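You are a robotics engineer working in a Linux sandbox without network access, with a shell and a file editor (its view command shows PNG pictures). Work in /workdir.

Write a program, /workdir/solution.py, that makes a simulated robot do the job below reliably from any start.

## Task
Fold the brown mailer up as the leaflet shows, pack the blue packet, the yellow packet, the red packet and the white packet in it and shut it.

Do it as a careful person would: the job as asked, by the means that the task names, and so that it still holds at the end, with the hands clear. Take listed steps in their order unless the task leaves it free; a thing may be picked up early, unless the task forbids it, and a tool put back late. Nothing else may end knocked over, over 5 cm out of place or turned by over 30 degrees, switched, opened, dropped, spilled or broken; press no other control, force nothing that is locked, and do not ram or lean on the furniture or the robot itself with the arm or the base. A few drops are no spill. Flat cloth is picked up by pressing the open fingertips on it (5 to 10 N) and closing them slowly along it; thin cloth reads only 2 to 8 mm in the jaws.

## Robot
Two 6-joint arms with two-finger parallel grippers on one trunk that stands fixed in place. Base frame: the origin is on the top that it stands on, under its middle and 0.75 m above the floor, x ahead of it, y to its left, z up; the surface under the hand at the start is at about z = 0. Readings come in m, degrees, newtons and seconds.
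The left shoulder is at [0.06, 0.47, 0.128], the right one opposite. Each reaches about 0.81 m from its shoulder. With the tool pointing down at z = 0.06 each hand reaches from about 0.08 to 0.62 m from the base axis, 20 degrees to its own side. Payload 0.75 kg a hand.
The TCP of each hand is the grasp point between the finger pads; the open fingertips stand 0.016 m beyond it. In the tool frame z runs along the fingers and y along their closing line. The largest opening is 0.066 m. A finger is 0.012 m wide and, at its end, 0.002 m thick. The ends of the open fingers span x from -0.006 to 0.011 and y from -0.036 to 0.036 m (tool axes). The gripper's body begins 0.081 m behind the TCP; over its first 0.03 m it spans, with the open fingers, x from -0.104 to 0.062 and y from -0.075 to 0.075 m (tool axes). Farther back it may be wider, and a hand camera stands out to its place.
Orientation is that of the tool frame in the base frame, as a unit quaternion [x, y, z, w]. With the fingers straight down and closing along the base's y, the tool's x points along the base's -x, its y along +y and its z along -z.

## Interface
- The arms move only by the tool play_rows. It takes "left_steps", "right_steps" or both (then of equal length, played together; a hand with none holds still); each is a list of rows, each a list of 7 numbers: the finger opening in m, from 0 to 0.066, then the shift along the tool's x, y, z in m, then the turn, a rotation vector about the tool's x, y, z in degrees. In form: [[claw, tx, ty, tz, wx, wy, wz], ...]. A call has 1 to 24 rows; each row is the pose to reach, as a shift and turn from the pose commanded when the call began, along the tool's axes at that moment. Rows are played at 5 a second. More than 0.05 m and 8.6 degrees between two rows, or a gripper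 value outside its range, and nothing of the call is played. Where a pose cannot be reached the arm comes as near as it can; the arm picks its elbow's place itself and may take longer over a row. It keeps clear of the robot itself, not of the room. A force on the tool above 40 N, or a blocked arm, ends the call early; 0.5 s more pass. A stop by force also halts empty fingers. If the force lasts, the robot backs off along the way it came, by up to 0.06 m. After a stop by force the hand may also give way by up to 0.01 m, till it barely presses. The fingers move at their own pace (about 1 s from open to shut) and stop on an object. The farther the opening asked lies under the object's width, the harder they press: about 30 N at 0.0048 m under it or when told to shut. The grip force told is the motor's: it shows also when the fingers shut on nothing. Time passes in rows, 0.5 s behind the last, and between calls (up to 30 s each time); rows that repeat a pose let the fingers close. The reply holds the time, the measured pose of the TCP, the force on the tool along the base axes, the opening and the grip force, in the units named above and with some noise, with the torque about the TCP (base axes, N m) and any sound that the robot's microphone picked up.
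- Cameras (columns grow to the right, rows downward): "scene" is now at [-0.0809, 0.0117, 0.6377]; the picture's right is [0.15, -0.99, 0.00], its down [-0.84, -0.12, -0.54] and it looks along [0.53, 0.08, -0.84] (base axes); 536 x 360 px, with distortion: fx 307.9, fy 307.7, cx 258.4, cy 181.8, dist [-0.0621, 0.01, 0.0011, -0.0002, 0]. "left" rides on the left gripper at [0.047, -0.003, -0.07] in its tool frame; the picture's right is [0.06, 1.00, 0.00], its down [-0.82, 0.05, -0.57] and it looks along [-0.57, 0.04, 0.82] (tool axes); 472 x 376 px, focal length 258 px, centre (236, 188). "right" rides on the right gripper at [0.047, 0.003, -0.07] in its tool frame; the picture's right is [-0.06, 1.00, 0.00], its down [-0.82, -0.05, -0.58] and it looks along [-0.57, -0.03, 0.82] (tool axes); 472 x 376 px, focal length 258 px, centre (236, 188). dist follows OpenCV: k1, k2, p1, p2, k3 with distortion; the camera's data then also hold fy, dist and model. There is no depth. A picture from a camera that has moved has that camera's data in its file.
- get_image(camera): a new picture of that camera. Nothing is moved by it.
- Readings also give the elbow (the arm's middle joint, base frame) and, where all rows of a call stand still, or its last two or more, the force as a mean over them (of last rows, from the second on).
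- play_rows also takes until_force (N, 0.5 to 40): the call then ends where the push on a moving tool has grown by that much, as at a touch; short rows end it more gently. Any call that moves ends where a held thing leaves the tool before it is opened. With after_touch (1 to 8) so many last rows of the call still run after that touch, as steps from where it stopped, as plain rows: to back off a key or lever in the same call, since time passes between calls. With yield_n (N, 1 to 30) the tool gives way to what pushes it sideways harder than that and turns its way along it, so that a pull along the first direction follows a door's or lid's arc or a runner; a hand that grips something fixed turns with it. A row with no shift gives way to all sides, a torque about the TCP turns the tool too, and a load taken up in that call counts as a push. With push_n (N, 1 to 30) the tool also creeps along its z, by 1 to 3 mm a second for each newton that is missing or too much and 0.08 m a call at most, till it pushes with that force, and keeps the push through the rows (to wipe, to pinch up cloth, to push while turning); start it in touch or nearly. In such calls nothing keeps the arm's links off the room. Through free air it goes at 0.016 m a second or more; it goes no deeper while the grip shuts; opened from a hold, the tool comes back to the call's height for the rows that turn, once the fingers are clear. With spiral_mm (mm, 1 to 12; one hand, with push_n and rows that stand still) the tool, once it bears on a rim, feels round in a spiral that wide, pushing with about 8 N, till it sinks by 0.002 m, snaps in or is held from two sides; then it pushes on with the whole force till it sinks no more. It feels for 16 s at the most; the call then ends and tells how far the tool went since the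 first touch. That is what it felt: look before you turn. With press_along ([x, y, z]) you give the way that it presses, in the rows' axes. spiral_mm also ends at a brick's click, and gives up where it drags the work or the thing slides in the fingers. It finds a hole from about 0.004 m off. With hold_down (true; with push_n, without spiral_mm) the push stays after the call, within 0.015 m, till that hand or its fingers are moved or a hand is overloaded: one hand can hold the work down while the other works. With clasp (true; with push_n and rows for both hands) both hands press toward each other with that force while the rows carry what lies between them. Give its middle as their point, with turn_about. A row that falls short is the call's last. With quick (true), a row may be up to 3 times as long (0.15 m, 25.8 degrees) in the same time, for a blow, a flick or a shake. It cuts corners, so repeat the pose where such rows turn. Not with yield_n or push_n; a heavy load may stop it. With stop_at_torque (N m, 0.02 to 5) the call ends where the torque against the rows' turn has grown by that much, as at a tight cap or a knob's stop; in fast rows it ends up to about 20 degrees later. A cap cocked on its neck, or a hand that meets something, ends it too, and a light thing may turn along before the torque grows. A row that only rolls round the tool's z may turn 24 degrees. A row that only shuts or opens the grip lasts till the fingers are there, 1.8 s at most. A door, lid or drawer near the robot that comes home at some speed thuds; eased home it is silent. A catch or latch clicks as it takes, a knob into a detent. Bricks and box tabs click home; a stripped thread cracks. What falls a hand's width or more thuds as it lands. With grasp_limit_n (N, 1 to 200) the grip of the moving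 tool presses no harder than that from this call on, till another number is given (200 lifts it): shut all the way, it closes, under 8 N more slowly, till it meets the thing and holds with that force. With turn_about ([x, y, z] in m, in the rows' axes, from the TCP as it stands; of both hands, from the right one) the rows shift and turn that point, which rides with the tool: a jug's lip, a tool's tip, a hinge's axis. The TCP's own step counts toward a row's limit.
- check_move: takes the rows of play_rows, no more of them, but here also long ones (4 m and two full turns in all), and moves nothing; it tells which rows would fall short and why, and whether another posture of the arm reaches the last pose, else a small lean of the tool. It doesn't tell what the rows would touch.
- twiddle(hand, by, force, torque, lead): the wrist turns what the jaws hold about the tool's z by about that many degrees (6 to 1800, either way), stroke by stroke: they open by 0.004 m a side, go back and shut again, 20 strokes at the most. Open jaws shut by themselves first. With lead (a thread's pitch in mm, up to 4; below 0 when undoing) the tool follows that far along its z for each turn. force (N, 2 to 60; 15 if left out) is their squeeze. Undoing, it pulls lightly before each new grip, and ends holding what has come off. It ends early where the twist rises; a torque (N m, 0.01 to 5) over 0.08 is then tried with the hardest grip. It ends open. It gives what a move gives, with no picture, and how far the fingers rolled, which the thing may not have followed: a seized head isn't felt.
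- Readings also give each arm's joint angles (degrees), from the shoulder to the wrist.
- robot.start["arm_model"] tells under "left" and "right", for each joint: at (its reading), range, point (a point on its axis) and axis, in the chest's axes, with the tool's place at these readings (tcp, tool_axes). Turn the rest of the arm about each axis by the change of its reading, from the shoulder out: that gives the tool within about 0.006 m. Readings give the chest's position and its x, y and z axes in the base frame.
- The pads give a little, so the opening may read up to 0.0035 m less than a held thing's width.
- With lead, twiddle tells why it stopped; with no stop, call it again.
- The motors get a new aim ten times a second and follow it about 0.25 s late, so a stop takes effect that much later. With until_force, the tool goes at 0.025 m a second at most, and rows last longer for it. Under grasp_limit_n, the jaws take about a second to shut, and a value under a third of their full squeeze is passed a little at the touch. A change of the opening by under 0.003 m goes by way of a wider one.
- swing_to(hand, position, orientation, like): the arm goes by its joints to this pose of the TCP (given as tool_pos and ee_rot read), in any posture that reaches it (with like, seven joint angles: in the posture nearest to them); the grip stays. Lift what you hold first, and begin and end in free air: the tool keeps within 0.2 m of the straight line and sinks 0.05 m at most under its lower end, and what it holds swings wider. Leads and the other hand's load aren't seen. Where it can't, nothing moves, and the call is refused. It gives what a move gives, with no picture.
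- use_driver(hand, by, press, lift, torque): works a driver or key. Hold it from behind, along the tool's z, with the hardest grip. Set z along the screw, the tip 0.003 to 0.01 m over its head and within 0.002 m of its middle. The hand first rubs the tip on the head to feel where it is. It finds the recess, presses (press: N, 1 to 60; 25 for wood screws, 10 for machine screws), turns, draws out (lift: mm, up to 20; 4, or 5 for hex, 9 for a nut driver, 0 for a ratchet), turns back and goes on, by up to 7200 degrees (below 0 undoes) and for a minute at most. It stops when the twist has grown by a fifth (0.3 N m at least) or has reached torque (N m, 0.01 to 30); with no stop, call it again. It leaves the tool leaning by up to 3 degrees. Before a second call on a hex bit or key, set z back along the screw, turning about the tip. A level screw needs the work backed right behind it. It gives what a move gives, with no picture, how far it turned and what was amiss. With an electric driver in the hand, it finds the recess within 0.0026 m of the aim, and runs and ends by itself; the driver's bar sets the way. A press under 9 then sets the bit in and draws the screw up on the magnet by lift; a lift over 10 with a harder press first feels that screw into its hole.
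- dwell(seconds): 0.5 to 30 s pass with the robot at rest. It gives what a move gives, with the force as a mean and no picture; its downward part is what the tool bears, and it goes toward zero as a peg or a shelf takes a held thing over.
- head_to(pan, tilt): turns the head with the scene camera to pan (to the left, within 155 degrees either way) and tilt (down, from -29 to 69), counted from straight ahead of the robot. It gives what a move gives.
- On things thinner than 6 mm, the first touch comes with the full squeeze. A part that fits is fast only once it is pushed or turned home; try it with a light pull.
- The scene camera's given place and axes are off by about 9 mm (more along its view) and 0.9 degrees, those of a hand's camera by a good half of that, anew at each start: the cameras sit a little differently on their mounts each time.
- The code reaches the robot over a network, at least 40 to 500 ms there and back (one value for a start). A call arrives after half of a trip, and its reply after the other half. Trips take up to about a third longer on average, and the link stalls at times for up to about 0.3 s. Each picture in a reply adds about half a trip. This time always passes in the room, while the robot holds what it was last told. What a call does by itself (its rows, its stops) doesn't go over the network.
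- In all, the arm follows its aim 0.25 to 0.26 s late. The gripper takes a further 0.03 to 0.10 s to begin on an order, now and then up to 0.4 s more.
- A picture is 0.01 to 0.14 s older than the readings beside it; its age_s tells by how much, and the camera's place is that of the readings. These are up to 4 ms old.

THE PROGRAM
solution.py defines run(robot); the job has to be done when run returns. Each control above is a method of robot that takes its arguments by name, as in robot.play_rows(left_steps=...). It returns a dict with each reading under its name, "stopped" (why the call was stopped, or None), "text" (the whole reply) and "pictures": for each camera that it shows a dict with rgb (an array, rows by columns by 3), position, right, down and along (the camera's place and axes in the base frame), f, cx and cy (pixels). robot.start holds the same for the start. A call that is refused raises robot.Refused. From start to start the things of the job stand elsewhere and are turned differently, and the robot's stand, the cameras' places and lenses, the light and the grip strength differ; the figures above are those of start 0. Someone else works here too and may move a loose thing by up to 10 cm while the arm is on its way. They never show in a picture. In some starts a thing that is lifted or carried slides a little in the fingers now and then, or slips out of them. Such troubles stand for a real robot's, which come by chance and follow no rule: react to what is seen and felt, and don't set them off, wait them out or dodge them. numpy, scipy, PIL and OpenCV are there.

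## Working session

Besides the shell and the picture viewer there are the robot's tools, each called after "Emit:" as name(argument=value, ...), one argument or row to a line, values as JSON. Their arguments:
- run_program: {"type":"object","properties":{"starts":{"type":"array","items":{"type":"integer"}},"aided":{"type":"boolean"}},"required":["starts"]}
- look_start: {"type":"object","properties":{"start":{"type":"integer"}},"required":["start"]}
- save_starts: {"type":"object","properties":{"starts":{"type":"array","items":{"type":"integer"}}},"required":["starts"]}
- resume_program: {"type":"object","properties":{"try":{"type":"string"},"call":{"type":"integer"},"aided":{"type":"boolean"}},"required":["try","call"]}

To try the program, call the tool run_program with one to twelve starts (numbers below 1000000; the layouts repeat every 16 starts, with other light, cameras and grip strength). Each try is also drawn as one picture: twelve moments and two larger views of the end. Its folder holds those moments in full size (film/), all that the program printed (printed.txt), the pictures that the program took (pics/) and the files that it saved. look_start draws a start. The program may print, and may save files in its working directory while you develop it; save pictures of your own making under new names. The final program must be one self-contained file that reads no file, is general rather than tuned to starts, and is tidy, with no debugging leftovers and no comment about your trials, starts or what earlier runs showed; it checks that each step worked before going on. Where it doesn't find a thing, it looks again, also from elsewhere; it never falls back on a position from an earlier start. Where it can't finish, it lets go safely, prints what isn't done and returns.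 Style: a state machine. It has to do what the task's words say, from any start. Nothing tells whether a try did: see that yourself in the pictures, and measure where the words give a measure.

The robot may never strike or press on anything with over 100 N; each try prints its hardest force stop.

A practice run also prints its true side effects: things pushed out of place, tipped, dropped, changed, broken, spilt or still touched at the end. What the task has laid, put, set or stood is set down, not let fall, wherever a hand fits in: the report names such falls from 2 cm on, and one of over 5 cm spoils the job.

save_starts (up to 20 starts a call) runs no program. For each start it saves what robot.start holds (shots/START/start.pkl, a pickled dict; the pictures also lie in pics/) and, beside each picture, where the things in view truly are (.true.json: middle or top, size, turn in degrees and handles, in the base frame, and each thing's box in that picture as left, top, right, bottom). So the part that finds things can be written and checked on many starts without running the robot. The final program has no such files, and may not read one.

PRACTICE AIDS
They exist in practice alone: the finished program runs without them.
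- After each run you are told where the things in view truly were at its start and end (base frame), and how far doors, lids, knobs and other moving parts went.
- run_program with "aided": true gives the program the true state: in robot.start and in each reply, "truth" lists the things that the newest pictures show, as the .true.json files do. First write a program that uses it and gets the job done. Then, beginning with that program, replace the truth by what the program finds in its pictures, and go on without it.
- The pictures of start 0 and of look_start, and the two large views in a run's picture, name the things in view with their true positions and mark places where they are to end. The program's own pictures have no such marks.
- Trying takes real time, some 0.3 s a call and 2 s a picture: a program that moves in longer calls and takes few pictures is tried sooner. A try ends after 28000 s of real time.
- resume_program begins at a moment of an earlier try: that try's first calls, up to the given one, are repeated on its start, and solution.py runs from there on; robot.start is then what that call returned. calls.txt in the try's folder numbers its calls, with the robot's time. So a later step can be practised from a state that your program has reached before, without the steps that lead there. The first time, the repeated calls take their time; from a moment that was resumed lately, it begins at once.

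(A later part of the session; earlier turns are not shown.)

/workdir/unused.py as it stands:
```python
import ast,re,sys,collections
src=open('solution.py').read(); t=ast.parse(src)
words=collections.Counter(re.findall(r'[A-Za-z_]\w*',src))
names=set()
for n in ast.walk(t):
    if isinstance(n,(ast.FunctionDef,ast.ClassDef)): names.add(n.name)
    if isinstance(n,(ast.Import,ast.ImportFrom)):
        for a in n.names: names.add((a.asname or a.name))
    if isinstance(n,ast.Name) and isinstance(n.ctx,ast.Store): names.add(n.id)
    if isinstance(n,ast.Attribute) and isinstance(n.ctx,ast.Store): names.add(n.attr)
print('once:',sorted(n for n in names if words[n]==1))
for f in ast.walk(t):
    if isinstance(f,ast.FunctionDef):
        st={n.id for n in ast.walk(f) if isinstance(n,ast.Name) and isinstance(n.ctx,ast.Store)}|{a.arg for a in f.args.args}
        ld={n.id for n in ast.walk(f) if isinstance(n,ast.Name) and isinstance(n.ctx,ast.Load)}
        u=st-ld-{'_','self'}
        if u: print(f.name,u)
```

Emit:
resume_program(
  try="103_start120106",
  call=339,
  aided=true,
)

```text
start 120106: the program ran to its end; ended at 866 s after 63 calls; force stops 0; side effects: none; picture: runs/114_start120106/film.png
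truly, at the start (base frame, m): brown mailer middle [0.07, 0.288, 0.002], turned -78.0 degrees; blue packet middle [0.463, 0.284, 0.008], turned 138.0 degrees; brown mailer inside top [0.074, 0.289, 0.003], turned -78.0 degrees; yellow packet middle [0.101, -0.052, 0.008], turned -168.0 degrees; red packet middle [0.348, -0.103, 0.008], turned 82.0 degrees; white packet middle [0.489, 0.156, 0.008], turned 58.0 degrees; leaflet middle [0.494, -0.56, 0.133], turned -90.0 degrees; large grey hook middle [0.301, -0.376, 0.005], turned -10.0 degrees; brown mailer tuck flap middle [0.351, 0.348, 0.002], turned to -0.0 degrees (shut 90.0, open 0.0); brown mailer left lid wing middle [0.236, 0.447, 0.002], turned to 0.0 degrees (shut 90.0, open 0.0); teal dryer arm middle [0.475, 0.548, 0.008], turned -173.0 degrees; brown mailer lid middle [0.26, 0.329, 0.002], turned to 0.0 degrees (shut 90.0, open 0.0); white neck cover middle [0.275, -0.26, 0.007], turned -78.0 degrees; brown mailer left back ear middle [0.136, 0.44, 0.002], turned to 0.0 degrees (shut 90.0, open 0.0); black grip pad middle [0.195, -0.305, 0.004], turned -105.0 degrees; white hanger frame middle [0.157, -0.56, 0.01], turned -90.0 degrees
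truly, at the end (base frame, m): brown mailer middle [0.249, 0.078, 0.002], turned -92.0 degrees; blue packet middle [0.441, 0.47, 0.008], turned -180.0 degrees; brown mailer inside top [0.253, 0.078, 0.003], turned -92.0 degrees; yellow packet middle [0.487, 0.402, 0.008], turned -154.0 degrees; red packet middle [0.539, 0.502, 0.008], turned 73.0 degrees; white packet middle [0.35, 0.466, 0.008], turned -1.0 degrees; white neck cover middle [0.275, -0.26, 0.007], turned -78.0 degrees; wide steel spring middle [0.2, -0.235, 0.01], turned -70.0 degrees; black grip pad middle [0.195, -0.305, 0.004], turned -105.0 degrees; brown mailer right wall top middle [0.245, -0.077, 0.048], turned to 34.1 degrees (shut 90.0, open 0.0); brown mailer right lid wing middle [0.352, -0.046, 0.125], turned to 0.0 degrees (shut 90.0, open 0.0); large grey hook middle [0.301, -0.376, 0.005], turned -10.0 degrees; brown mailer right inner wall middle [0.246, -0.051, 0.067], turned to 71.8 degrees (shut 90.0, open 0.0); brown mailer left inner wall middle [0.255, 0.287, 0.003], turned to 0.4 degrees (shut 90.0, open 0.0); brown mailer left lid wing middle [0.359, 0.196, 0.125], turned to 0.6 degrees (shut 90.0, open 0.0); white hanger lever middle [0.094, -0.216, 0.004], turned -85.0 degrees
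truly, parts that move: brown mailer tuck flap turns from 90 (shut) to 0 (open) degrees: -0 at the start, -0.6 to -0 on the way, -0.6 at the end; brown mailer left lid wing turns from 90 (shut) to 0 (open) degrees: 0 at the start, 0 to 0.7 on the way, 0.6 at the end; brown mailer lid turns from 90 (shut) to 0 (open) degrees: 0 at the start, -0.6 to 0 on the way, -0.5 at the end; brown mailer left back ear turns from 90 (shut) to 0 (open) degrees: 0 at the start, 0 to 90.7 on the way, 77.8 at the end; brown mailer right wall top turns from 90 (shut) to 0 (open) degrees: 59.1 at the start, 33.8 to 68.2 on the way, 34.1 at the end; brown mailer right inner wall turns from 90 (shut) to 0 (open) degrees: 12.5 at the start, 11.7 to 123.5 on the way, 71.8 at the end; brown mailer left front ear turns from 90 (shut) to 0 (open) degrees: 78.3 at the start, 78.3 to 93 on the way, 87.2 at the end; brown mailer right outer wall turns from 90 (shut) to 0 (open) degrees: 90.3 at the start, 43.5 to 90.5 on the way, 43.5 at the end
```

```bash
cd /workdir; d=runs/$(ls runs | tail -1); echo $d; grep -vE '(travel|hover|retire)[^=]*$' $d/out.txt | cut -c1-130 | tail -n +26
```

```text
runs/114_start120106
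35  .bear l e-2,-0,-2 F5,-4,-1 w38.9 fw=85 lbe=88
36 FRONT 87.0
STOP 37 stopped in row 9 (right hand): the held thing left the tool; the commanded pose is now the measured one
39  .pinch_side r e2,-0,-0 F-2,-6,0 w15.0 M251,79,3/-91/1 lbe=90 lfe=92 riw=107 row=88 rwt=44
40  .pinch_side r e-1,1,1 F-5,-10,-2 w8.1 M249,78,4/-92/1 low=1 riw=124 row=90 rwt=52
41  .pinch_side r e-1,-0,-5 F-2,-8,14 w8.1 M249,78,2/-92/0 bw=88 lbe=87 lfe=90 riw=122 rwt=56
42  .pinch_side r e-1,-0,-4 F2,4,19 w8.1 riw=121 rwt=58
20.2
43  .pinch_side r e-0,-1,-3 F3,7,23 w8.1 riw=120 rwt=60
20.2
44  .pinch_side r e-1,-1,-1 F2,3,26 w8.1 
19.7
45  .pinch_side r e-0,-0,1 F1,3,26 w8.2 
17.5
46  .pinch_side r e-0,-1,2 F0,1,27 w8.2 riw=119 rwt=61
16.7
47  .pinch_side r e-0,-0,-3 F2,3,21 w8.5 
11.9
48  .pinch_side r e-0,-0,-1 F1,2,23 w9.2 
49  .pinch_side r e1,1,1 F1,4,-7 w66.0 lbe=86 lfe=89 rbe=85 rfe=87 riw=72 row=51 rwt=34
50  .travel<hover r e1,-0,-1 F0,-0,5 w24.4 riw=75 row=50
51  .hover<seat_side r e1,0,0 F1,1,4 w24.3 riw=78
52  .seat_side r e1,-2,2 F3,5,-5 w24.3 bw=87 fw=86 rbe=84 rfe=83 riw=72 row=46
53  .travel<hover r e1,-0,0 F-4,-10,1 w24.4 riw=76
54  .hover<seat_side r e1,-0,-1 F-1,-2,3 w24.3 riw=81 row=44 rwt=36
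55  .seat_side r e0,-0,0 F1,2,-7 w24.3 bw=88 fw=87 lfe=88 riw=72 row=44 rwt=34
roll right wall: the tabs did not click into the floor
56  .withdraw<let_go r e-1,-1,1 F1,2,-5 w44.3 
59  .withdraw<let_go l e-1,-0,-0 F8,-3,-4 w59.2 bw=72 fw=76 lbe=78
Not done: "roll right wall" and the steps after it. Packed: nothing.
```

```bash
cd /workdir && export LC_ALL=C && cat src/[a-x]*.py > solution.py && python3 unused.py; wc -l solution.py src/*.py; diff solution_103.py solution.py
```

```text
once: []
  1987 solution.py
   340 src/a_arm.py
    42 src/b_model.py
   235 src/bb_view.py
   218 src/bc_track.py
   118 src/bd_table.py
   115 src/c_moves.py
   309 src/d_fold.py
   113 src/e_pack.py
    90 src/f_lid.py
   407 src/m_job.py
   100 src/y_dev.py
  4074 total
406a407,411
>     def tinted(self):
>         """The picture as it is, and then under other colour balances, for a camera whose cast is not known."""
>         for green, warmth in itertools.product((1, 0.92, 1.08), (1, 1.12, 0.89, 1.25, 0.8)):
>             yield View(dict(self.picture, gain=self.picture['gain'] * (warmth, green, 1 / warmth)), self.camera, self.arm)
> 
571,576c576,584
<         match = match_outline(view, self.place, search)
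<         if match:
<             self.sightings.append((view, len(self.places) - 1, match))
<             card = np.median(sample(view.picture['rgb'], match.pixels - 6 * match.normals), 0)
<             self.rig.gains[view.picture['name']] = CARD_COLOUR / card
<         return match is not None
---
>         """Takes the picture in if it shows the blank's outline."""
>         for balanced in [view] if self.count(view.arm) else view.tinted():
>             match = match_outline(balanced, self.place, search)
>             if match:
>                 self.sightings.append((view, len(self.places) - 1, match))
>                 card = np.median(sample(view.picture['rgb'], match.pixels - 6 * match.normals), 0)
>                 self.rig.gains[view.picture['name']] = CARD_COLOUR / card
>                 return True
>         return False
818a827,833
>     def front_wall(self):
>         """Measures the front wall when it is nearly upright: its top edge is where the shade on the floor begins."""
>         view, angles = self.rig.look('scene'), np.arange(72, 100, 0.5)
>         rim = [(u, EAR, 0) for u in range(-70, 71, 2) if abs(u) > 15]
>         light = sample(view.rgb[..., 0], view.project([at(self.box @ wall_frame(-1, a), rim) for a in angles])).mean(1)
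>         return angles[2 + np.argmax(light[:-4] - light[4:])]
> 
1266,1271c1281,1282
< def press_ears(rig, box):
<     """Pushes the left ears down, which draws the front and back walls upright, and keeps them so."""
<     hover(rig, rig.left, ear_rods(box, -1, 65, 5).pose, SHUT, 100)
<     for end in (-1, 1):
<         rig.move(rig.left, *[ear_rods(box, end, *p) for p in ((65, 10), (65, 0), (75, 0), (85, 0), (78, 15))], speed=70)
<     rig.move(rig.left, ear_rods(box, 0, 72, 12), WAIT, WAIT, *[ear_rods(box, 0, a, 0, 9) for a in (72, 72, 72, 76, 80, 84)], speed=40)
---
> class EarPress:
>     """The left hand pushes the left ears down, which draws the front and back walls upright, and keeps them so."""
1272a1284,1317
>     def __init__(self, rig, mailer):
>         self.rig, self.mailer, self.box = rig, mailer, mailer.box
>         self.wall, self.roll, self.lead = 86, 0, 0  # the front wall is pushed farther than the back wall by the lead
>         box, arm = self.box, rig.left
>         hover(rig, arm, ear_rods(box, -1, 65, 5).pose, SHUT, 100)
>         for end in (-1, 1):
>             rig.move(arm, *[ear_rods(box, end, *p) for p in ((65, 10), (65, 0), (75, 0), (85, 0), (78, 15))], speed=70)
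>         rig.move(arm, ear_rods(box, 0, 72, 12), WAIT, WAIT, *[ear_rods(box, 0, a, 0, 9) for a in (72, 72, 72, 76, 80, 84)], speed=40)
>         for least in (84.5, 84.5, 84.5, 84, 82):
>             self.bear()
>             mailer.look({'back': 85, 'front': 85})
>             lagging, self.front = mailer.angles['back'] < least, mailer.front_wall()
>             if not lagging and self.front > least + 1:
>                 return
>             self.wall += 2 * lagging
>             self.roll += 6.5 * (lagging and self.front > 88)
>             self.lead += np.clip(88 - 2 * lagging - self.front, 0, 4)
>         raise Trouble('the front and back walls did not come upright')
> 
>     def bear(self, force=9):
>         rods = ear_rods(self.box @ frame(0.4 * self.lead * Y), 0, self.wall + self.lead / 2, self.roll / 3, force, self.roll - self.lead)
>         self.rig.move(self.rig.left, rods, rods, speed=30)
> 
>     def ease_front(self):
>         """Sets the front wall just short of upright. Steeper, it is in the inner wall's way; flatter, its ear is."""
>         slack = np.clip(self.front - 86, 0, 5)
>         self.lead -= slack
>         self.bear(9 - 0.4 * slack)
>         for _ in range(3):
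>             front = self.mailer.front_wall()
>             if front > 84:
>                 return
>             self.lead += min(87 - front, 5)
>             self.bear()
1274,1276c1319,1321
< def ease_front_ear(rig, box, wall, roll):
<     """Lets the front wall sink back a little, out of the inner wall's way, while the back wall stays upright."""
<     rig.move(rig.left, *[ear_rods(box @ frame(-2 * Y), 0, wall - 2.5, roll / 3, 7, roll + 5)] * 2, speed=30)
---
>     def release(self):
>         self.rig.move(self.rig.left, raised(self.rig.left.goal, 40))
>         retire(self.rig, self.box, -1)
1286,1290c1331,1339
< # The tip of the inner finger, the hand's tilt and its opening. The pinch rises to lift the tabs over the floor.
< HOOK = [(215, 65, 22, SHUT), (200, 65, 22, SHUT), (165, 97, 22, 20), (115, 105, 22, 40), (90, 86, 25, 40), (85, 71, 25, 35)]
< CUP = [(150, 85, 25, OPEN), (110, 78, 25, OPEN), (90, 76, 25, 48), (85, 71, 25, 35)]  # for a side that is partly rolled already
< CURL = [(85, 60, 20, 35), (87, 50, 10, 31), (86, 38, 0, 31), (84, 12, 0, 31)]
< PINCH = [(94, 9, 0, 21), (100, 11, 0, 9), (103, 15, 0, 3), (103, 19, 0, 3)]
---
> # The tip of the inner finger, the hand's tilt and its opening: to stand a side up, to curl it, and to close it.
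> # A fresh side is pinched low and rising, to lift its tabs over the floor; one that has sprung open is pinched high.
> Roll = namedtuple('Roll', 'stand curl pinch')
> FIRST_ROLL = Roll([(215, 65, 22, SHUT), (200, 65, 22, SHUT), (165, 97, 22, 20), (115, 105, 22, 40), (90, 86, 25, 40), (85, 71, 25, 35)],
>                   [(85, 60, 20, 35), (87, 50, 10, 31), (86, 38, 0, 31), (84, 12, 0, 31)],
>                   [(94, 9, 0, 21), (100, 11, 0, 9), (103, 15, 0, 3), (103, 19, 0, 3)])
> SECOND_ROLL = Roll([(135, 72, 30, OPEN), (100, 72, 30, OPEN), (75, 83, 30, OPEN), (56, 81, 30, OPEN)],
>                    [(84, 63, 30, 31), (89, 57, 22, 23), (95, 53, 10, 16)],
>                    [(100, 51, 0, 9), (103, 51, 0, 3), (103, 52, 0, 3)])
1297,1298c1346,1347
< def curl_side(rig, box, side, curled):
<     """Stands the outer wall up and rolls the inner one over the ears."""
---
> def stand_side(rig, box, side, roll):
>     """Stands the outer wall up, with the inner one over the ears."""
1300c1349
<     path = [astride_side(box, side, *p) for p in (CUP if curled else HOOK)]
---
>     path = [astride_side(box, side, *p) for p in roll.stand]
1305c1354
< def pinch_side(rig, box, side):
---
> def pinch_side(rig, box, side, roll):
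1310,1311c1359,1360
<     arm = hand_at(rig, side)
<     rig.move(arm, *[astride_side(box, side, *p) for p in CURL], speed=40, twist=4)
---
>     arm, level = hand_at(rig, side), roll.pinch[-1][1] - 4
>     rig.move(arm, *[astride_side(box, side, *p) for p in roll.curl], speed=40, twist=4)
1314c1363
<             rig.move(arm, *[astride_side(box, side, *p) for p in PINCH], WAIT, speed=25, twist=4)
---
>             rig.move(arm, *[astride_side(box, side, *p) for p in roll.pinch], WAIT, speed=25, twist=4)
1316,1318c1365,1367
<     rig.move(arm, fingers(15, 3), *[fingers(15, 3, 18)] * 2, speed=25)
<     rig.move(arm, *[fingers(15, 3, 18)] * 4, *[fingers(13, 3, 18)] * 4, speed=5, squeeze=12)
<     rig.move(arm, fingers(12, 3), fingers(12, 9), fingers(12, 15), fingers(14, 26), fingers(90, 36), squeeze=12)
---
>     rig.move(arm, fingers(level, 3), *[fingers(level, 3, 18)] * 2, speed=25)
>     rig.move(arm, *[fingers(level, 3, 18)] * 4, *[fingers(13, 3, 18)] * 4, speed=5, squeeze=12)
>     rig.move(arm, fingers(12, 3), fingers(12, 9), fingers(12, 15), fingers(14, 26), fingers(45, OPEN), fingers(100, OPEN), squeeze=12)
1605,1606c1654
<         for pan in (25, 50, 0):
<             view = self.scene(pan)
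---
>         for view in (view for pan in (25, 50, 0) for view in self.scene(pan).tinted()):
1690,1691c1738,1741
<     def curl_side(self, side):
<         mailer, curled = self.mailer, self.is_curled(side)
---
>     def roll_side(self, side, ears=None):
>         """Rolls a lifted side over its ears until its tabs click into the floor."""
>         rig, mailer = self.rig, self.mailer
>         roll = SECOND_ROLL if self.is_curled(side) else FIRST_ROLL
1693,1701c1743,1751
<         curl_side(self.rig, mailer.box, side, curled)
< 
<     def lock_side(self, side):
<         pinch_side(self.rig, self.mailer.box, side)
<         seat_side(self.rig, self.mailer.box, side)
<         require('click' in self.rig.heard, 'the tabs did not click into the floor')
<         self.rig.heard = ''
<         self.mailer.lock(side)
<         retire(self.rig, self.mailer.box, side)
---
>         stand_side(rig, mailer.box, side, roll)
>         if ears:
>             ears.ease_front()
>         pinch_side(rig, mailer.box, side, roll)
>         seat_side(rig, mailer.box, side)
>         require('click' in rig.heard, 'the tabs did not click into the floor')
>         rig.heard = ''
>         mailer.lock(side)
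>         retire(rig, mailer.box, side)
1847,1859c1897,1904
<         box = mailer.box
<         press_ears(rig, box)
<         for wall, roll in ((86, 0), (88, 7), (90, 13), (93, 18)):
<             rig.move(rig.left, *[ear_rods(box, 0, wall, roll / 3, 9, roll)] * 2)
<             mailer.look({'back': 85, 'front': 85})
<             if mailer.angles['back'] > 84.5:
<                 break
<         require(mailer.angles['back'] > 82, 'the back wall did not come upright')
<         self.curl_side(1)
<         ease_front_ear(rig, box, wall, roll)
<         self.lock_side(1)
<         rig.move(rig.left, raised(rig.left.goal, 40))
<         retire(rig, box, -1)
---
>         if not near(mailer.box, self.site, 35, 8):
>             self.take_by_flap(self.site).release()
>             mailer.look()
>         if self.is_curled(1):
>             square_ears(rig, mailer.box)
>         ears = EarPress(rig, mailer)
>         self.roll_side(1, ears)
>         ears.release()
1875,1876c1920
<         self.curl_side(-1)
<         self.lock_side(-1)
---
>         self.roll_side(-1)
```

```bash
cd /workdir && python3 -c "import solution" && cp solution.py solution_115.py && rm -rf src_115 && cp -r src src_115 && echo ok && python3 -c "print([130000+16*(3*k+1)+l for k,l in enumerate([10,5,0,1,2,3,4,6,7,8,9,11])])"
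```

```text
ok
[130026, 130069, 130112, 130161, 130210, 130259, 130308, 130358, 130407, 130456, 130505, 130555]
```

Emit:
run_program(
  starts=[130026,130069,130112,130161,130210,130259,130308,130358,130407,130456,130505,130555],
)

```text
start 130026: the program ran to its end; ended at 1287 s after 614 calls; force stops 0; side effects: none; picture: runs/115_start130026/film.png
truly, at the start (base frame, m): brown mailer middle [0.07, 0.288, 0.002], turned -78.0 degrees; blue packet middle [0.463, 0.284, 0.008], turned 138.0 degrees; brown mailer inside top [0.074, 0.289, 0.003], turned -78.0 degrees; yellow packet middle [0.101, -0.052, 0.008], turned -168.0 degrees; red packet middle [0.348, -0.103, 0.008], turned 82.0 degrees; white packet middle [0.489, 0.156, 0.008], turned 58.0 degrees; leaflet middle [0.494, -0.56, 0.133], turned -90.0 degrees; large grey hook middle [0.301, -0.376, 0.005], turned -10.0 degrees; brown mailer left lid wing middle [0.236, 0.447, 0.002], turned to 0.0 degrees (shut 90.0, open 0.0); brown mailer lid middle [0.26, 0.329, 0.002], turned to 0.0 degrees (shut 90.0, open 0.0); brown mailer tuck flap middle [0.351, 0.348, 0.002], turned to -0.0 degrees (shut 90.0, open 0.0); brown mailer back wall middle [0.166, 0.309, 0.002], turned to -0.0 degrees (shut 90.0, open 0.0); white neck cover middle [0.275, -0.26, 0.007], turned -78.0 degrees; brown mailer left back ear middle [0.136, 0.44, 0.002], turned to 0.0 degrees (shut 90.0, open 0.0); black grip pad middle [0.195, -0.305, 0.004], turned -105.0 degrees; white hanger frame middle [0.157, -0.56, 0.01], turned -90.0 degrees
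truly, at the end (base frame, m): white neck cover middle [0.275, -0.26, 0.007], turned -78.0 degrees; wide steel spring middle [0.2, -0.235, 0.01], turned -70.0 degrees; black grip pad middle [0.195, -0.305, 0.004], turned -105.0 degrees; large grey hook middle [0.301, -0.376, 0.005], turned -10.0 degrees; white hanger lever middle [0.094, -0.216, 0.004], turned -85.0 degrees; brown mailer right wall top middle [0.218, -0.024, 0.064], turned to 94.1 degrees (shut 90.0, open 0.0); blue hanger jaw middle [0.074, -0.293, 0.012], turned -96.0 degrees; brown mailer right outer wall middle [0.218, -0.027, 0.033], turned to 89.6 degrees (shut 90.0, open 0.0); brown mailer left wall top middle [0.233, 0.186, 0.065], turned to 89.7 degrees (shut 90.0, open 0.0); brown mailer right lid wing middle [0.218, -0.016, 0.039], turned to 90.0 degrees (shut 90.0, open 0.0); brown mailer right inner wall middle [0.219, -0.02, 0.033], turned to 85.2 degrees (shut 90.0, open 0.0); teal dryer arm middle [0.475, 0.548, 0.008], turned -173.0 degrees; brown mailer left outer wall middle [0.233, 0.189, 0.033], turned to 89.6 degrees (shut 90.0, open 0.0); brown mailer left inner wall middle [0.232, 0.182, 0.034], turned to 89.7 degrees (shut 90.0, open 0.0); brown mailer left lid wing middle [0.232, 0.178, 0.039], turned to 90.3 degrees (shut 90.0, open 0.0); leaflet middle [0.538, -0.119, 0.133], turned -90.0 degrees
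truly, parts that move: brown mailer left lid wing turns from 90 (shut) to 0 (open) degrees: 0 at the start, 0 to 172 on the way, 90.3 at the end; brown mailer lid turns from 90 (shut) to 0 (open) degrees: 0 at the start, -3 to 90.8 on the way, 90.8 at the end; brown mailer tuck flap turns from 90 (shut) to 0 (open) degrees: -0 at the start, -1.7 to 117.5 on the way, 88.7 at the end; brown mailer back wall turns from 90 (shut) to 0 (open) degrees: -0 at the start, -0.2 to 140.1 on the way, 91.2 at the end; brown mailer left back ear turns from 90 (shut) to 0 (open) degrees: 0 at the start, 0 to 168.6 on the way, 89.6 at the end; brown mailer right lid wing turns from 90 (shut) to 0 (open) degrees: 0 at the start, 0 to 172 on the way, 90 at the end; brown mailer right back ear turns from 90 (shut) to 0 (open) degrees: 0 at the start, -32.6 to 166.6 on the way, 89.6 at the end; brown mailer right wall top turns from 90 (shut) to 0 (open) degrees: 0 at the start, 0 to 97.3 on the way, 94.1 at the end
raise back wall: the blank slipped out of the fingers
pack: the red packet was not gripped
fold right wing: a wing of the lid does not stay folded
The mailer is folded, packed and shut.

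start 130069: the program ran to its end; ended at 1267 s after 574 calls; force stops 0; side effects: none; picture: runs/115_start130069/film.png
truly, at the start (base frame, m): brown mailer middle [0.136, 0.254, 0.002], turned -104.0 degrees; blue packet middle [0.362, 0.079, 0.01], turned 127.0 degrees; brown mailer inside top [0.14, 0.253, 0.003], turned -104.0 degrees; yellow packet middle [0.226, -0.07, 0.008], turned -86.0 degrees; red packet middle [0.554, 0.227, 0.008], turned -3.0 degrees; white packet middle [0.342, -0.06, 0.008], turned 111.0 degrees; brown mailer right lid wing middle [0.299, 0.091, 0.002], turned to -0.0 degrees (shut 90.0, open 0.0); brown mailer right back ear middle [0.199, 0.1, 0.002], turned to 0.0 degrees (shut 90.0, open 0.0); brown mailer left back ear middle [0.262, 0.362, 0.002], turned to 0.0 degrees (shut 90.0, open 0.0); leaflet middle [0.541, -0.101, 0.133], turned -92.0 degrees; brown mailer right inner wall middle [0.087, 0.051, 0.002], turned to 0.0 degrees (shut 90.0, open 0.0); teal dryer arm middle [0.475, 0.548, 0.008], turned -173.0 degrees; brown mailer left inner wall middle [0.186, 0.457, 0.002], turned to 0.0 degrees (shut 90.0, open 0.0); brown mailer left lid wing middle [0.355, 0.325, 0.002], turned to 0.0 degrees (shut 90.0, open 0.0); brown mailer right wall top middle [0.095, 0.084, 0.002], turned to 0.0 degrees (shut 90.0, open 0.0); brown mailer left wall top middle [0.178, 0.424, 0.002], turned to 0.0 degrees (shut 90.0, open 0.0)
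truly, at the end (base frame, m): white neck cover middle [0.275, -0.26, 0.007], turned -78.0 degrees; wide steel spring middle [0.2, -0.235, 0.01], turned -70.0 degrees; black grip pad middle [0.195, -0.305, 0.004], turned -105.0 degrees; large grey hook middle [0.301, -0.376, 0.005], turned -10.0 degrees; brown mailer right wall top middle [0.229, -0.023, 0.064], turned to 93.2 degrees (shut 90.0, open 0.0); white hanger lever middle [0.094, -0.216, 0.004], turned -85.0 degrees; blue hanger jaw middle [0.074, -0.293, 0.012], turned -96.0 degrees; brown mailer right outer wall middle [0.229, -0.027, 0.033], turned to 89.6 degrees (shut 90.0, open 0.0); brown mailer left wall top middle [0.235, 0.187, 0.064], turned to 92.5 degrees (shut 90.0, open 0.0); teal dryer arm middle [0.475, 0.548, 0.008], turned -173.0 degrees; brown mailer right inner wall middle [0.229, -0.019, 0.033], turned to 86.1 degrees (shut 90.0, open 0.0); brown mailer left outer wall middle [0.235, 0.19, 0.033], turned to 89.6 degrees (shut 90.0, open 0.0); brown mailer left inner wall middle [0.235, 0.183, 0.033], turned to 86.8 degrees (shut 90.0, open 0.0); brown mailer left lid wing middle [0.234, 0.179, 0.039], turned to 90.5 degrees (shut 90.0, open 0.0); leaflet middle [0.541, -0.101, 0.133], turned -92.0 degrees; brown mailer lid middle [0.232, 0.082, 0.062], turned to 90.8 degrees (shut 90.0, open 0.0)
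truly, parts that move: brown mailer right lid wing turns from 90 (shut) to 0 (open) degrees: -0 at the start, -0 to 172 on the way, 90.5 at the end; brown mailer right back ear turns from 90 (shut) to 0 (open) degrees: 0 at the start, -32.4 to 165.9 on the way, 89.6 at the end; brown mailer left back ear turns from 90 (shut) to 0 (open) degrees: 0 at the start, -1.1 to 170.2 on the way, 89.6 at the end; brown mailer right inner wall turns from 90 (shut) to 0 (open) degrees: 0 at the start, 0 to 109.7 on the way, 86.1 at the end; brown mailer left inner wall turns from 90 (shut) to 0 (open) degrees: 0 at the start, 0 to 109.3 on the way, 86.8 at the end; brown mailer left lid wing turns from 90 (shut) to 0 (open) degrees: 0 at the start, 0 to 172 on the way, 90.5 at the end; brown mailer right wall top turns from 90 (shut) to 0 (open) degrees: 0 at the start, 0 to 98 on the way, 93.2 at the end; brown mailer left wall top turns from 90 (shut) to 0 (open) degrees: 0 at the start, 0 to 97.6 on the way, 92.5 at the end
clear work area: the white packet was not gripped
The mailer is folded, packed and shut.

start 130112: the program ran to its end; ended at 1296 s after 544 calls; force stops 0; side effects: none; picture: runs/115_start130112/film.png
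truly, at the start (base frame, m): brown mailer middle [0.141, 0.218, 0.002], turned -96.0 degrees; blue packet middle [0.536, 0.188, 0.008], turned -158.0 degrees; brown mailer inside top [0.145, 0.217, 0.003], turned -96.0 degrees; yellow packet middle [0.277, -0.032, 0.008], turned -87.0 degrees; red packet middle [0.482, 0.345, 0.008], turned 49.0 degrees; white packet middle [0.112, -0.126, 0.008], turned -33.0 degrees; leaflet middle [0.494, -0.56, 0.133], turned -90.0 degrees; large grey hook middle [0.301, -0.376, 0.005], turned -10.0 degrees; brown mailer left back ear middle [0.251, 0.342, 0.002], turned to 0.0 degrees (shut 90.0, open 0.0); brown mailer left lid wing middle [0.348, 0.319, 0.002], turned to 0.0 degrees (shut 90.0, open 0.0); white neck cover middle [0.275, -0.26, 0.007], turned -78.0 degrees; brown mailer left inner wall middle [0.162, 0.426, 0.002], turned to 0.0 degrees (shut 90.0, open 0.0); brown mailer left wall top middle [0.158, 0.392, 0.002], turned to 0.0 degrees (shut 90.0, open 0.0); brown mailer left outer wall middle [0.155, 0.357, 0.002], turned to 0.0 degrees (shut 90.0, open 0.0); black grip pad middle [0.195, -0.305, 0.004], turned -105.0 degrees; white hanger frame middle [0.157, -0.56, 0.01], turned -90.0 degrees
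truly, at the end (base frame, m): white neck cover middle [0.275, -0.26, 0.007], turned -78.0 degrees; wide steel spring middle [0.2, -0.235, 0.01], turned -70.0 degrees; black grip pad middle [0.195, -0.305, 0.004], turned -105.0 degrees; large grey hook middle [0.301, -0.376, 0.005], turned -10.0 degrees; brown mailer right wall top middle [0.223, -0.016, 0.064], turned to 94.6 degrees (shut 90.0, open 0.0); white hanger lever middle [0.094, -0.216, 0.004], turned -85.0 degrees; leaflet middle [0.493, -0.117, 0.133], turned -88.0 degrees; brown mailer left wall top middle [0.232, 0.194, 0.064], turned to 92.8 degrees (shut 90.0, open 0.0); blue hanger jaw middle [0.074, -0.293, 0.012], turned -96.0 degrees; brown mailer right outer wall middle [0.223, -0.019, 0.033], turned to 89.6 degrees (shut 90.0, open 0.0); teal dryer arm middle [0.475, 0.548, 0.008], turned -173.0 degrees; brown mailer right inner wall middle [0.223, -0.012, 0.033], turned to 84.8 degrees (shut 90.0, open 0.0); brown mailer right lid wing middle [0.223, -0.007, 0.039], turned to 90.6 degrees (shut 90.0, open 0.0); brown mailer left outer wall middle [0.232, 0.198, 0.033], turned to 89.6 degrees (shut 90.0, open 0.0); brown mailer left inner wall middle [0.232, 0.191, 0.033], turned to 86.6 degrees (shut 90.0, open 0.0); brown mailer left lid wing middle [0.231, 0.186, 0.039], turned to 90.5 degrees (shut 90.0, open 0.0)
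truly, parts that move: brown mailer left back ear turns from 90 (shut) to 0 (open) degrees: 0 at the start, 0 to 168.9 on the way, 89.6 at the end; brown mailer left lid wing turns from 90 (shut) to 0 (open) degrees: 0 at the start, 0 to 172 on the way, 90.5 at the end; brown mailer left inner wall turns from 90 (shut) to 0 (open) degrees: 0 at the start, 0 to 109 on the way, 86.6 at the end; brown mailer left wall top turns from 90 (shut) to 0 (open) degrees: 0 at the start, 0 to 98.1 on the way, 92.8 at the end; brown mailer left outer wall turns from 90 (shut) to 0 (open) degrees: 0 at the start, 0 to 90.4 on the way, 89.6 at the end; brown mailer back wall turns from 90 (shut) to 0 (open) degrees: -0 at the start, -0.6 to 140.3 on the way, 91.2 at the end; brown mailer lid turns from 90 (shut) to 0 (open) degrees: -0 at the start, -2 to 90.8 on the way, 90.8 at the end; brown mailer tuck flap turns from 90 (shut) to 0 (open) degrees: -0 at the start, -3 to 118.3 on the way, 88.7 at the end
The mailer is folded, packed and shut.

start 130161: the program ran to its end; ended at 1388 s after 545 calls; force stops 0; side effects: none; picture: runs/115_start130161/film.png
truly, at the start (base frame, m): brown mailer middle [0.09, 0.264, 0.002], turned -62.0 degrees; blue packet middle [0.486, 0.331, 0.008], turned 32.0 degrees; brown mailer inside top [0.094, 0.266, 0.003], turned -62.0 degrees; yellow packet middle [0.302, 0.033, 0.008], turned -4.0 degrees; red packet middle [0.581, 0.421, 0.008], turned 153.0 degrees; white packet middle [0.13, -0.053, 0.008], turned 176.0 degrees; leaflet middle [0.494, -0.56, 0.133], turned -90.0 degrees; large grey hook middle [0.301, -0.376, 0.005], turned -10.0 degrees; white neck cover middle [0.275, -0.26, 0.007],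 turned -78.0 degrees; black grip pad middle [0.195, -0.305, 0.004], turned -105.0 degrees; brown mailer tuck flap middle [0.344, 0.399, 0.002], turned to -0.0 degrees (shut 90.0, open 0.0); brown mailer lid middle [0.262, 0.355, 0.002], turned to -0.0 degrees (shut 90.0, open 0.0); brown mailer left lid wing middle [0.207, 0.462, 0.002], turned to 0.0 degrees (shut 90.0, open 0.0); wide steel spring middle [0.2, -0.235, 0.01], turned -70.0 degrees; brown mailer right lid wing middle [0.32, 0.249, 0.002], turned to 0.0 degrees (shut 90.0, open 0.0); teal dryer arm middle [0.475, 0.548, 0.008], turned -173.0 degrees
truly, at the end (base frame, m): white neck cover middle [0.275, -0.26, 0.007], turned -78.0 degrees; wide steel spring middle [0.2, -0.235, 0.01], turned -70.0 degrees; black grip pad middle [0.195, -0.305, 0.004], turned -105.0 degrees; large grey hook middle [0.301, -0.376, 0.005], turned -10.0 degrees; white hanger lever middle [0.094, -0.216, 0.004], turned -85.0 degrees; brown mailer right wall top middle [0.231, -0.017, 0.064], turned to 94.5 degrees (shut 90.0, open 0.0); brown mailer left wall top middle [0.247, 0.192, 0.064], turned to 92.5 degrees (shut 90.0, open 0.0); blue hanger jaw middle [0.074, -0.293, 0.012], turned -96.0 degrees; brown mailer right outer wall middle [0.231, -0.021, 0.033], turned to 89.6 degrees (shut 90.0, open 0.0); brown mailer right inner wall middle [0.231, -0.014, 0.033], turned to 84.8 degrees (shut 90.0, open 0.0); brown mailer left outer wall middle [0.247, 0.196, 0.033], turned to 89.6 degrees (shut 90.0, open 0.0); brown mailer right lid wing middle [0.231, -0.008, 0.039], turned to 92.4 degrees (shut 90.0, open 0.0); teal dryer arm middle [0.475, 0.548, 0.008], turned -173.0 degrees; brown mailer left inner wall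 middle [0.246, 0.189, 0.033], turned to 86.8 degrees (shut 90.0, open 0.0); brown mailer left lid wing middle [0.245, 0.184, 0.039], turned to 91.2 degrees (shut 90.0, open 0.0); leaflet middle [0.523, -0.065, 0.133], turned -96.0 degrees
truly, parts that move: brown mailer tuck flap turns from 90 (shut) to 0 (open) degrees: -0 at the start, -1.8 to 118.7 on the way, 88.7 at the end; brown mailer lid turns from 90 (shut) to 0 (open) degrees: -0 at the start, -2.2 to 90.8 on the way, 90.8 at the end; brown mailer left lid wing turns from 90 (shut) to 0 (open) degrees: 0 at the start, 0 to 172 on the way, 91.2 at the end; brown mailer right lid wing turns from 90 (shut) to 0 (open) degrees: 0 at the start, 0 to 172 on the way, 92.4 at the end; brown mailer back wall turns from 90 (shut) to 0 (open) degrees: -0 at the start, -0.6 to 139.7 on the way, 91.2 at the end; brown mailer right back ear turns from 90 (shut) to 0 (open) degrees: 0 at the start, -32.5 to 167 on the way, 89.6 at the end; brown mailer right outer wall turns from 90 (shut) to 0 (open) degrees: 0 at the start, 0 to 90.4 on the way, 89.6 at the end; brown mailer right wall top turns from 90 (shut) to 0 (open) degrees: 0 at the start, 0 to 98.4 on the way, 94.5 at the end
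spread blank: the white packet was not gripped
The mailer is folded, packed and shut.

start 130210: the program ran to its end; ended at 1145 s after 565 calls; force stops 2, the hardest at 43 N; side effects: none; picture: runs/115_start130210/film.png
truly, at the start (base frame, m): brown mailer middle [0.096, 0.29, 0.002], turned -88.0 degrees; blue packet middle [0.376, 0.109, 0.008], turned 13.0 degrees; brown mailer inside top [0.1, 0.29, 0.003], turned -88.0 degrees; yellow packet middle [0.233, 0.055, 0.008], turned -90.0 degrees; red packet middle [0.502, 0.428, 0.008], turned 22.0 degrees; white packet middle [0.304, -0.028, 0.008], turned -69.0 degrees; leaflet middle [0.494, -0.56, 0.133], turned -90.0 degrees; large grey hook middle [0.301, -0.376, 0.005], turned -10.0 degrees; white neck cover middle [0.275, -0.26, 0.007], turned -78.0 degrees; brown mailer left lid wing middle [0.288, 0.417, 0.002], turned to 0.0 degrees (shut 90.0, open 0.0); brown mailer lid middle [0.29, 0.296, 0.002], turned to -0.0 degrees (shut 90.0, open 0.0); brown mailer left back ear middle [0.188, 0.428, 0.002], turned to 0.0 degrees (shut 90.0, open 0.0); brown mailer back wall middle [0.194, 0.293, 0.002], turned to -0.0 degrees (shut 90.0, open 0.0); black grip pad middle [0.195, -0.305, 0.004], turned -105.0 degrees; white hanger frame middle [0.157, -0.56, 0.01], turned -90.0 degrees; brown mailer tuck flap middle [0.383, 0.299, 0.002], turned to -0.0 degrees (shut 90.0, open 0.0)
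truly, at the end (base frame, m): white neck cover middle [0.275, -0.26, 0.007], turned -78.0 degrees; wide steel spring middle [0.2, -0.235, 0.01], turned -70.0 degrees; black grip pad middle [0.195, -0.305, 0.004], turned -105.0 degrees; large grey hook middle [0.301, -0.376, 0.005], turned -10.0 degrees; white hanger lever middle [0.094, -0.216, 0.004], turned -85.0 degrees; brown mailer right wall top middle [0.224, -0.018, 0.064], turned to 94.3 degrees (shut 90.0, open 0.0); blue hanger jaw middle [0.074, -0.293, 0.012], turned -96.0 degrees; brown mailer left wall top middle [0.241, 0.191, 0.065], turned to 90.7 degrees (shut 90.0, open 0.0); brown mailer right outer wall middle [0.224, -0.022, 0.033], turned to 89.6 degrees (shut 90.0, open 0.0); teal dryer arm middle [0.475, 0.548, 0.008], turned -173.0 degrees; brown mailer right inner wall middle [0.224, -0.014, 0.033], turned to 85.0 degrees (shut 90.0, open 0.0); brown mailer left outer wall middle [0.242, 0.195, 0.033], turned to 89.6 degrees (shut 90.0, open 0.0); brown mailer left inner wall middle [0.241, 0.188, 0.033], turned to 88.7 degrees (shut 90.0, open 0.0); brown mailer left lid wing middle [0.24, 0.184, 0.039], turned to 89.3 degrees (shut 90.0, open 0.0); leaflet middle [0.544, -0.112, 0.133], turned -91.0 degrees; brown mailer lid middle [0.233, 0.087, 0.062], turned to 90.8 degrees (shut 90.0, open 0.0)
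truly, parts that move: brown mailer left lid wing turns from 90 (shut) to 0 (open) degrees: 0 at the start, 0 to 172 on the way, 89.3 at the end; brown mailer lid turns from 90 (shut) to 0 (open) degrees: -0 at the start, -1.9 to 90.8 on the way, 90.8 at the end; brown mailer left back ear turns from 90 (shut) to 0 (open) degrees: 0 at the start, 0 to 168.8 on the way, 89.6 at the end; brown mailer back wall turns from 90 (shut) to 0 (open) degrees: -0 at the start, -0.5 to 139.9 on the way, 91.2 at the end; brown mailer tuck flap turns from 90 (shut) to 0 (open) degrees: -0 at the start, -1.4 to 119 on the way, 88.7 at the end; brown mailer left outer wall turns from 90 (shut) to 0 (open) degrees: 0 at the start, 0 to 90 on the way, 89.6 at the end; brown mailer right lid wing turns from 90 (shut) to 0 (open) degrees: 0 at the start, 0 to 172 on the way, 90.1 at the end; brown mailer right back ear turns from 90 (shut) to 0 (open) degrees: 0 at the start, -32.2 to 164.4 on the way, 89.6 at the end
spread blank: stopped in row 9 (left hand): the force on the tool passed its limit at 43 N (the readings are from after the stop); the commanded pose is now the measured one
spread blank: stopped in row 5 (left hand): the force on the tool passed its limit at 40 N (the readings are from after the stop); the commanded pose is now the measured one
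The mailer is folded, packed and shut.

start 130259: the program ran to its end; ended at 1155 s after 535 calls; force stops 0; side effects: none; picture: runs/115_start130259/film.png
truly, at the start (base frame, m): brown mailer middle [0.18, 0.286, 0.002], turned -74.0 degrees; blue packet middle [0.576, 0.231, 0.008], turned 8.0 degrees; brown mailer inside top [0.184, 0.287, 0.003], turned -74.0 degrees; yellow packet middle [0.363, 0.071, 0.008], turned 23.0 degrees; red packet middle [0.555, 0.342, 0.008], turned -81.0 degrees; white packet middle [0.375, -0.059, 0.008], turned -82.0 degrees; brown mailer right inner wall middle [0.236, 0.084, 0.002], turned to 0.0 degrees (shut 90.0, open 0.0); brown mailer right wall top middle [0.227, 0.117, 0.002], turned to 0.0 degrees (shut 90.0, open 0.0); brown mailer right outer wall middle [0.218, 0.151, 0.002], turned to 0.0 degrees (shut 90.0, open 0.0); leaflet middle [0.521, -0.064, 0.133], turned -92.0 degrees; brown mailer right back ear middle [0.31, 0.182, 0.002], turned to 0.0 degrees (shut 90.0, open 0.0); brown mailer right front ear middle [0.123, 0.13, 0.002], turned to -0.0 degrees (shut 90.0, open 0.0); brown mailer right lid wing middle [0.401, 0.222, 0.002], turned to 0.0 degrees (shut 90.0, open 0.0); wide steel spring middle [0.2, -0.235, 0.01], turned -70.0 degrees; white neck cover middle [0.275, -0.26, 0.007], turned -78.0 degrees; brown mailer left lid wing middle [0.337, 0.454, 0.002], turned to 0.0 degrees (shut 90.0, open 0.0)
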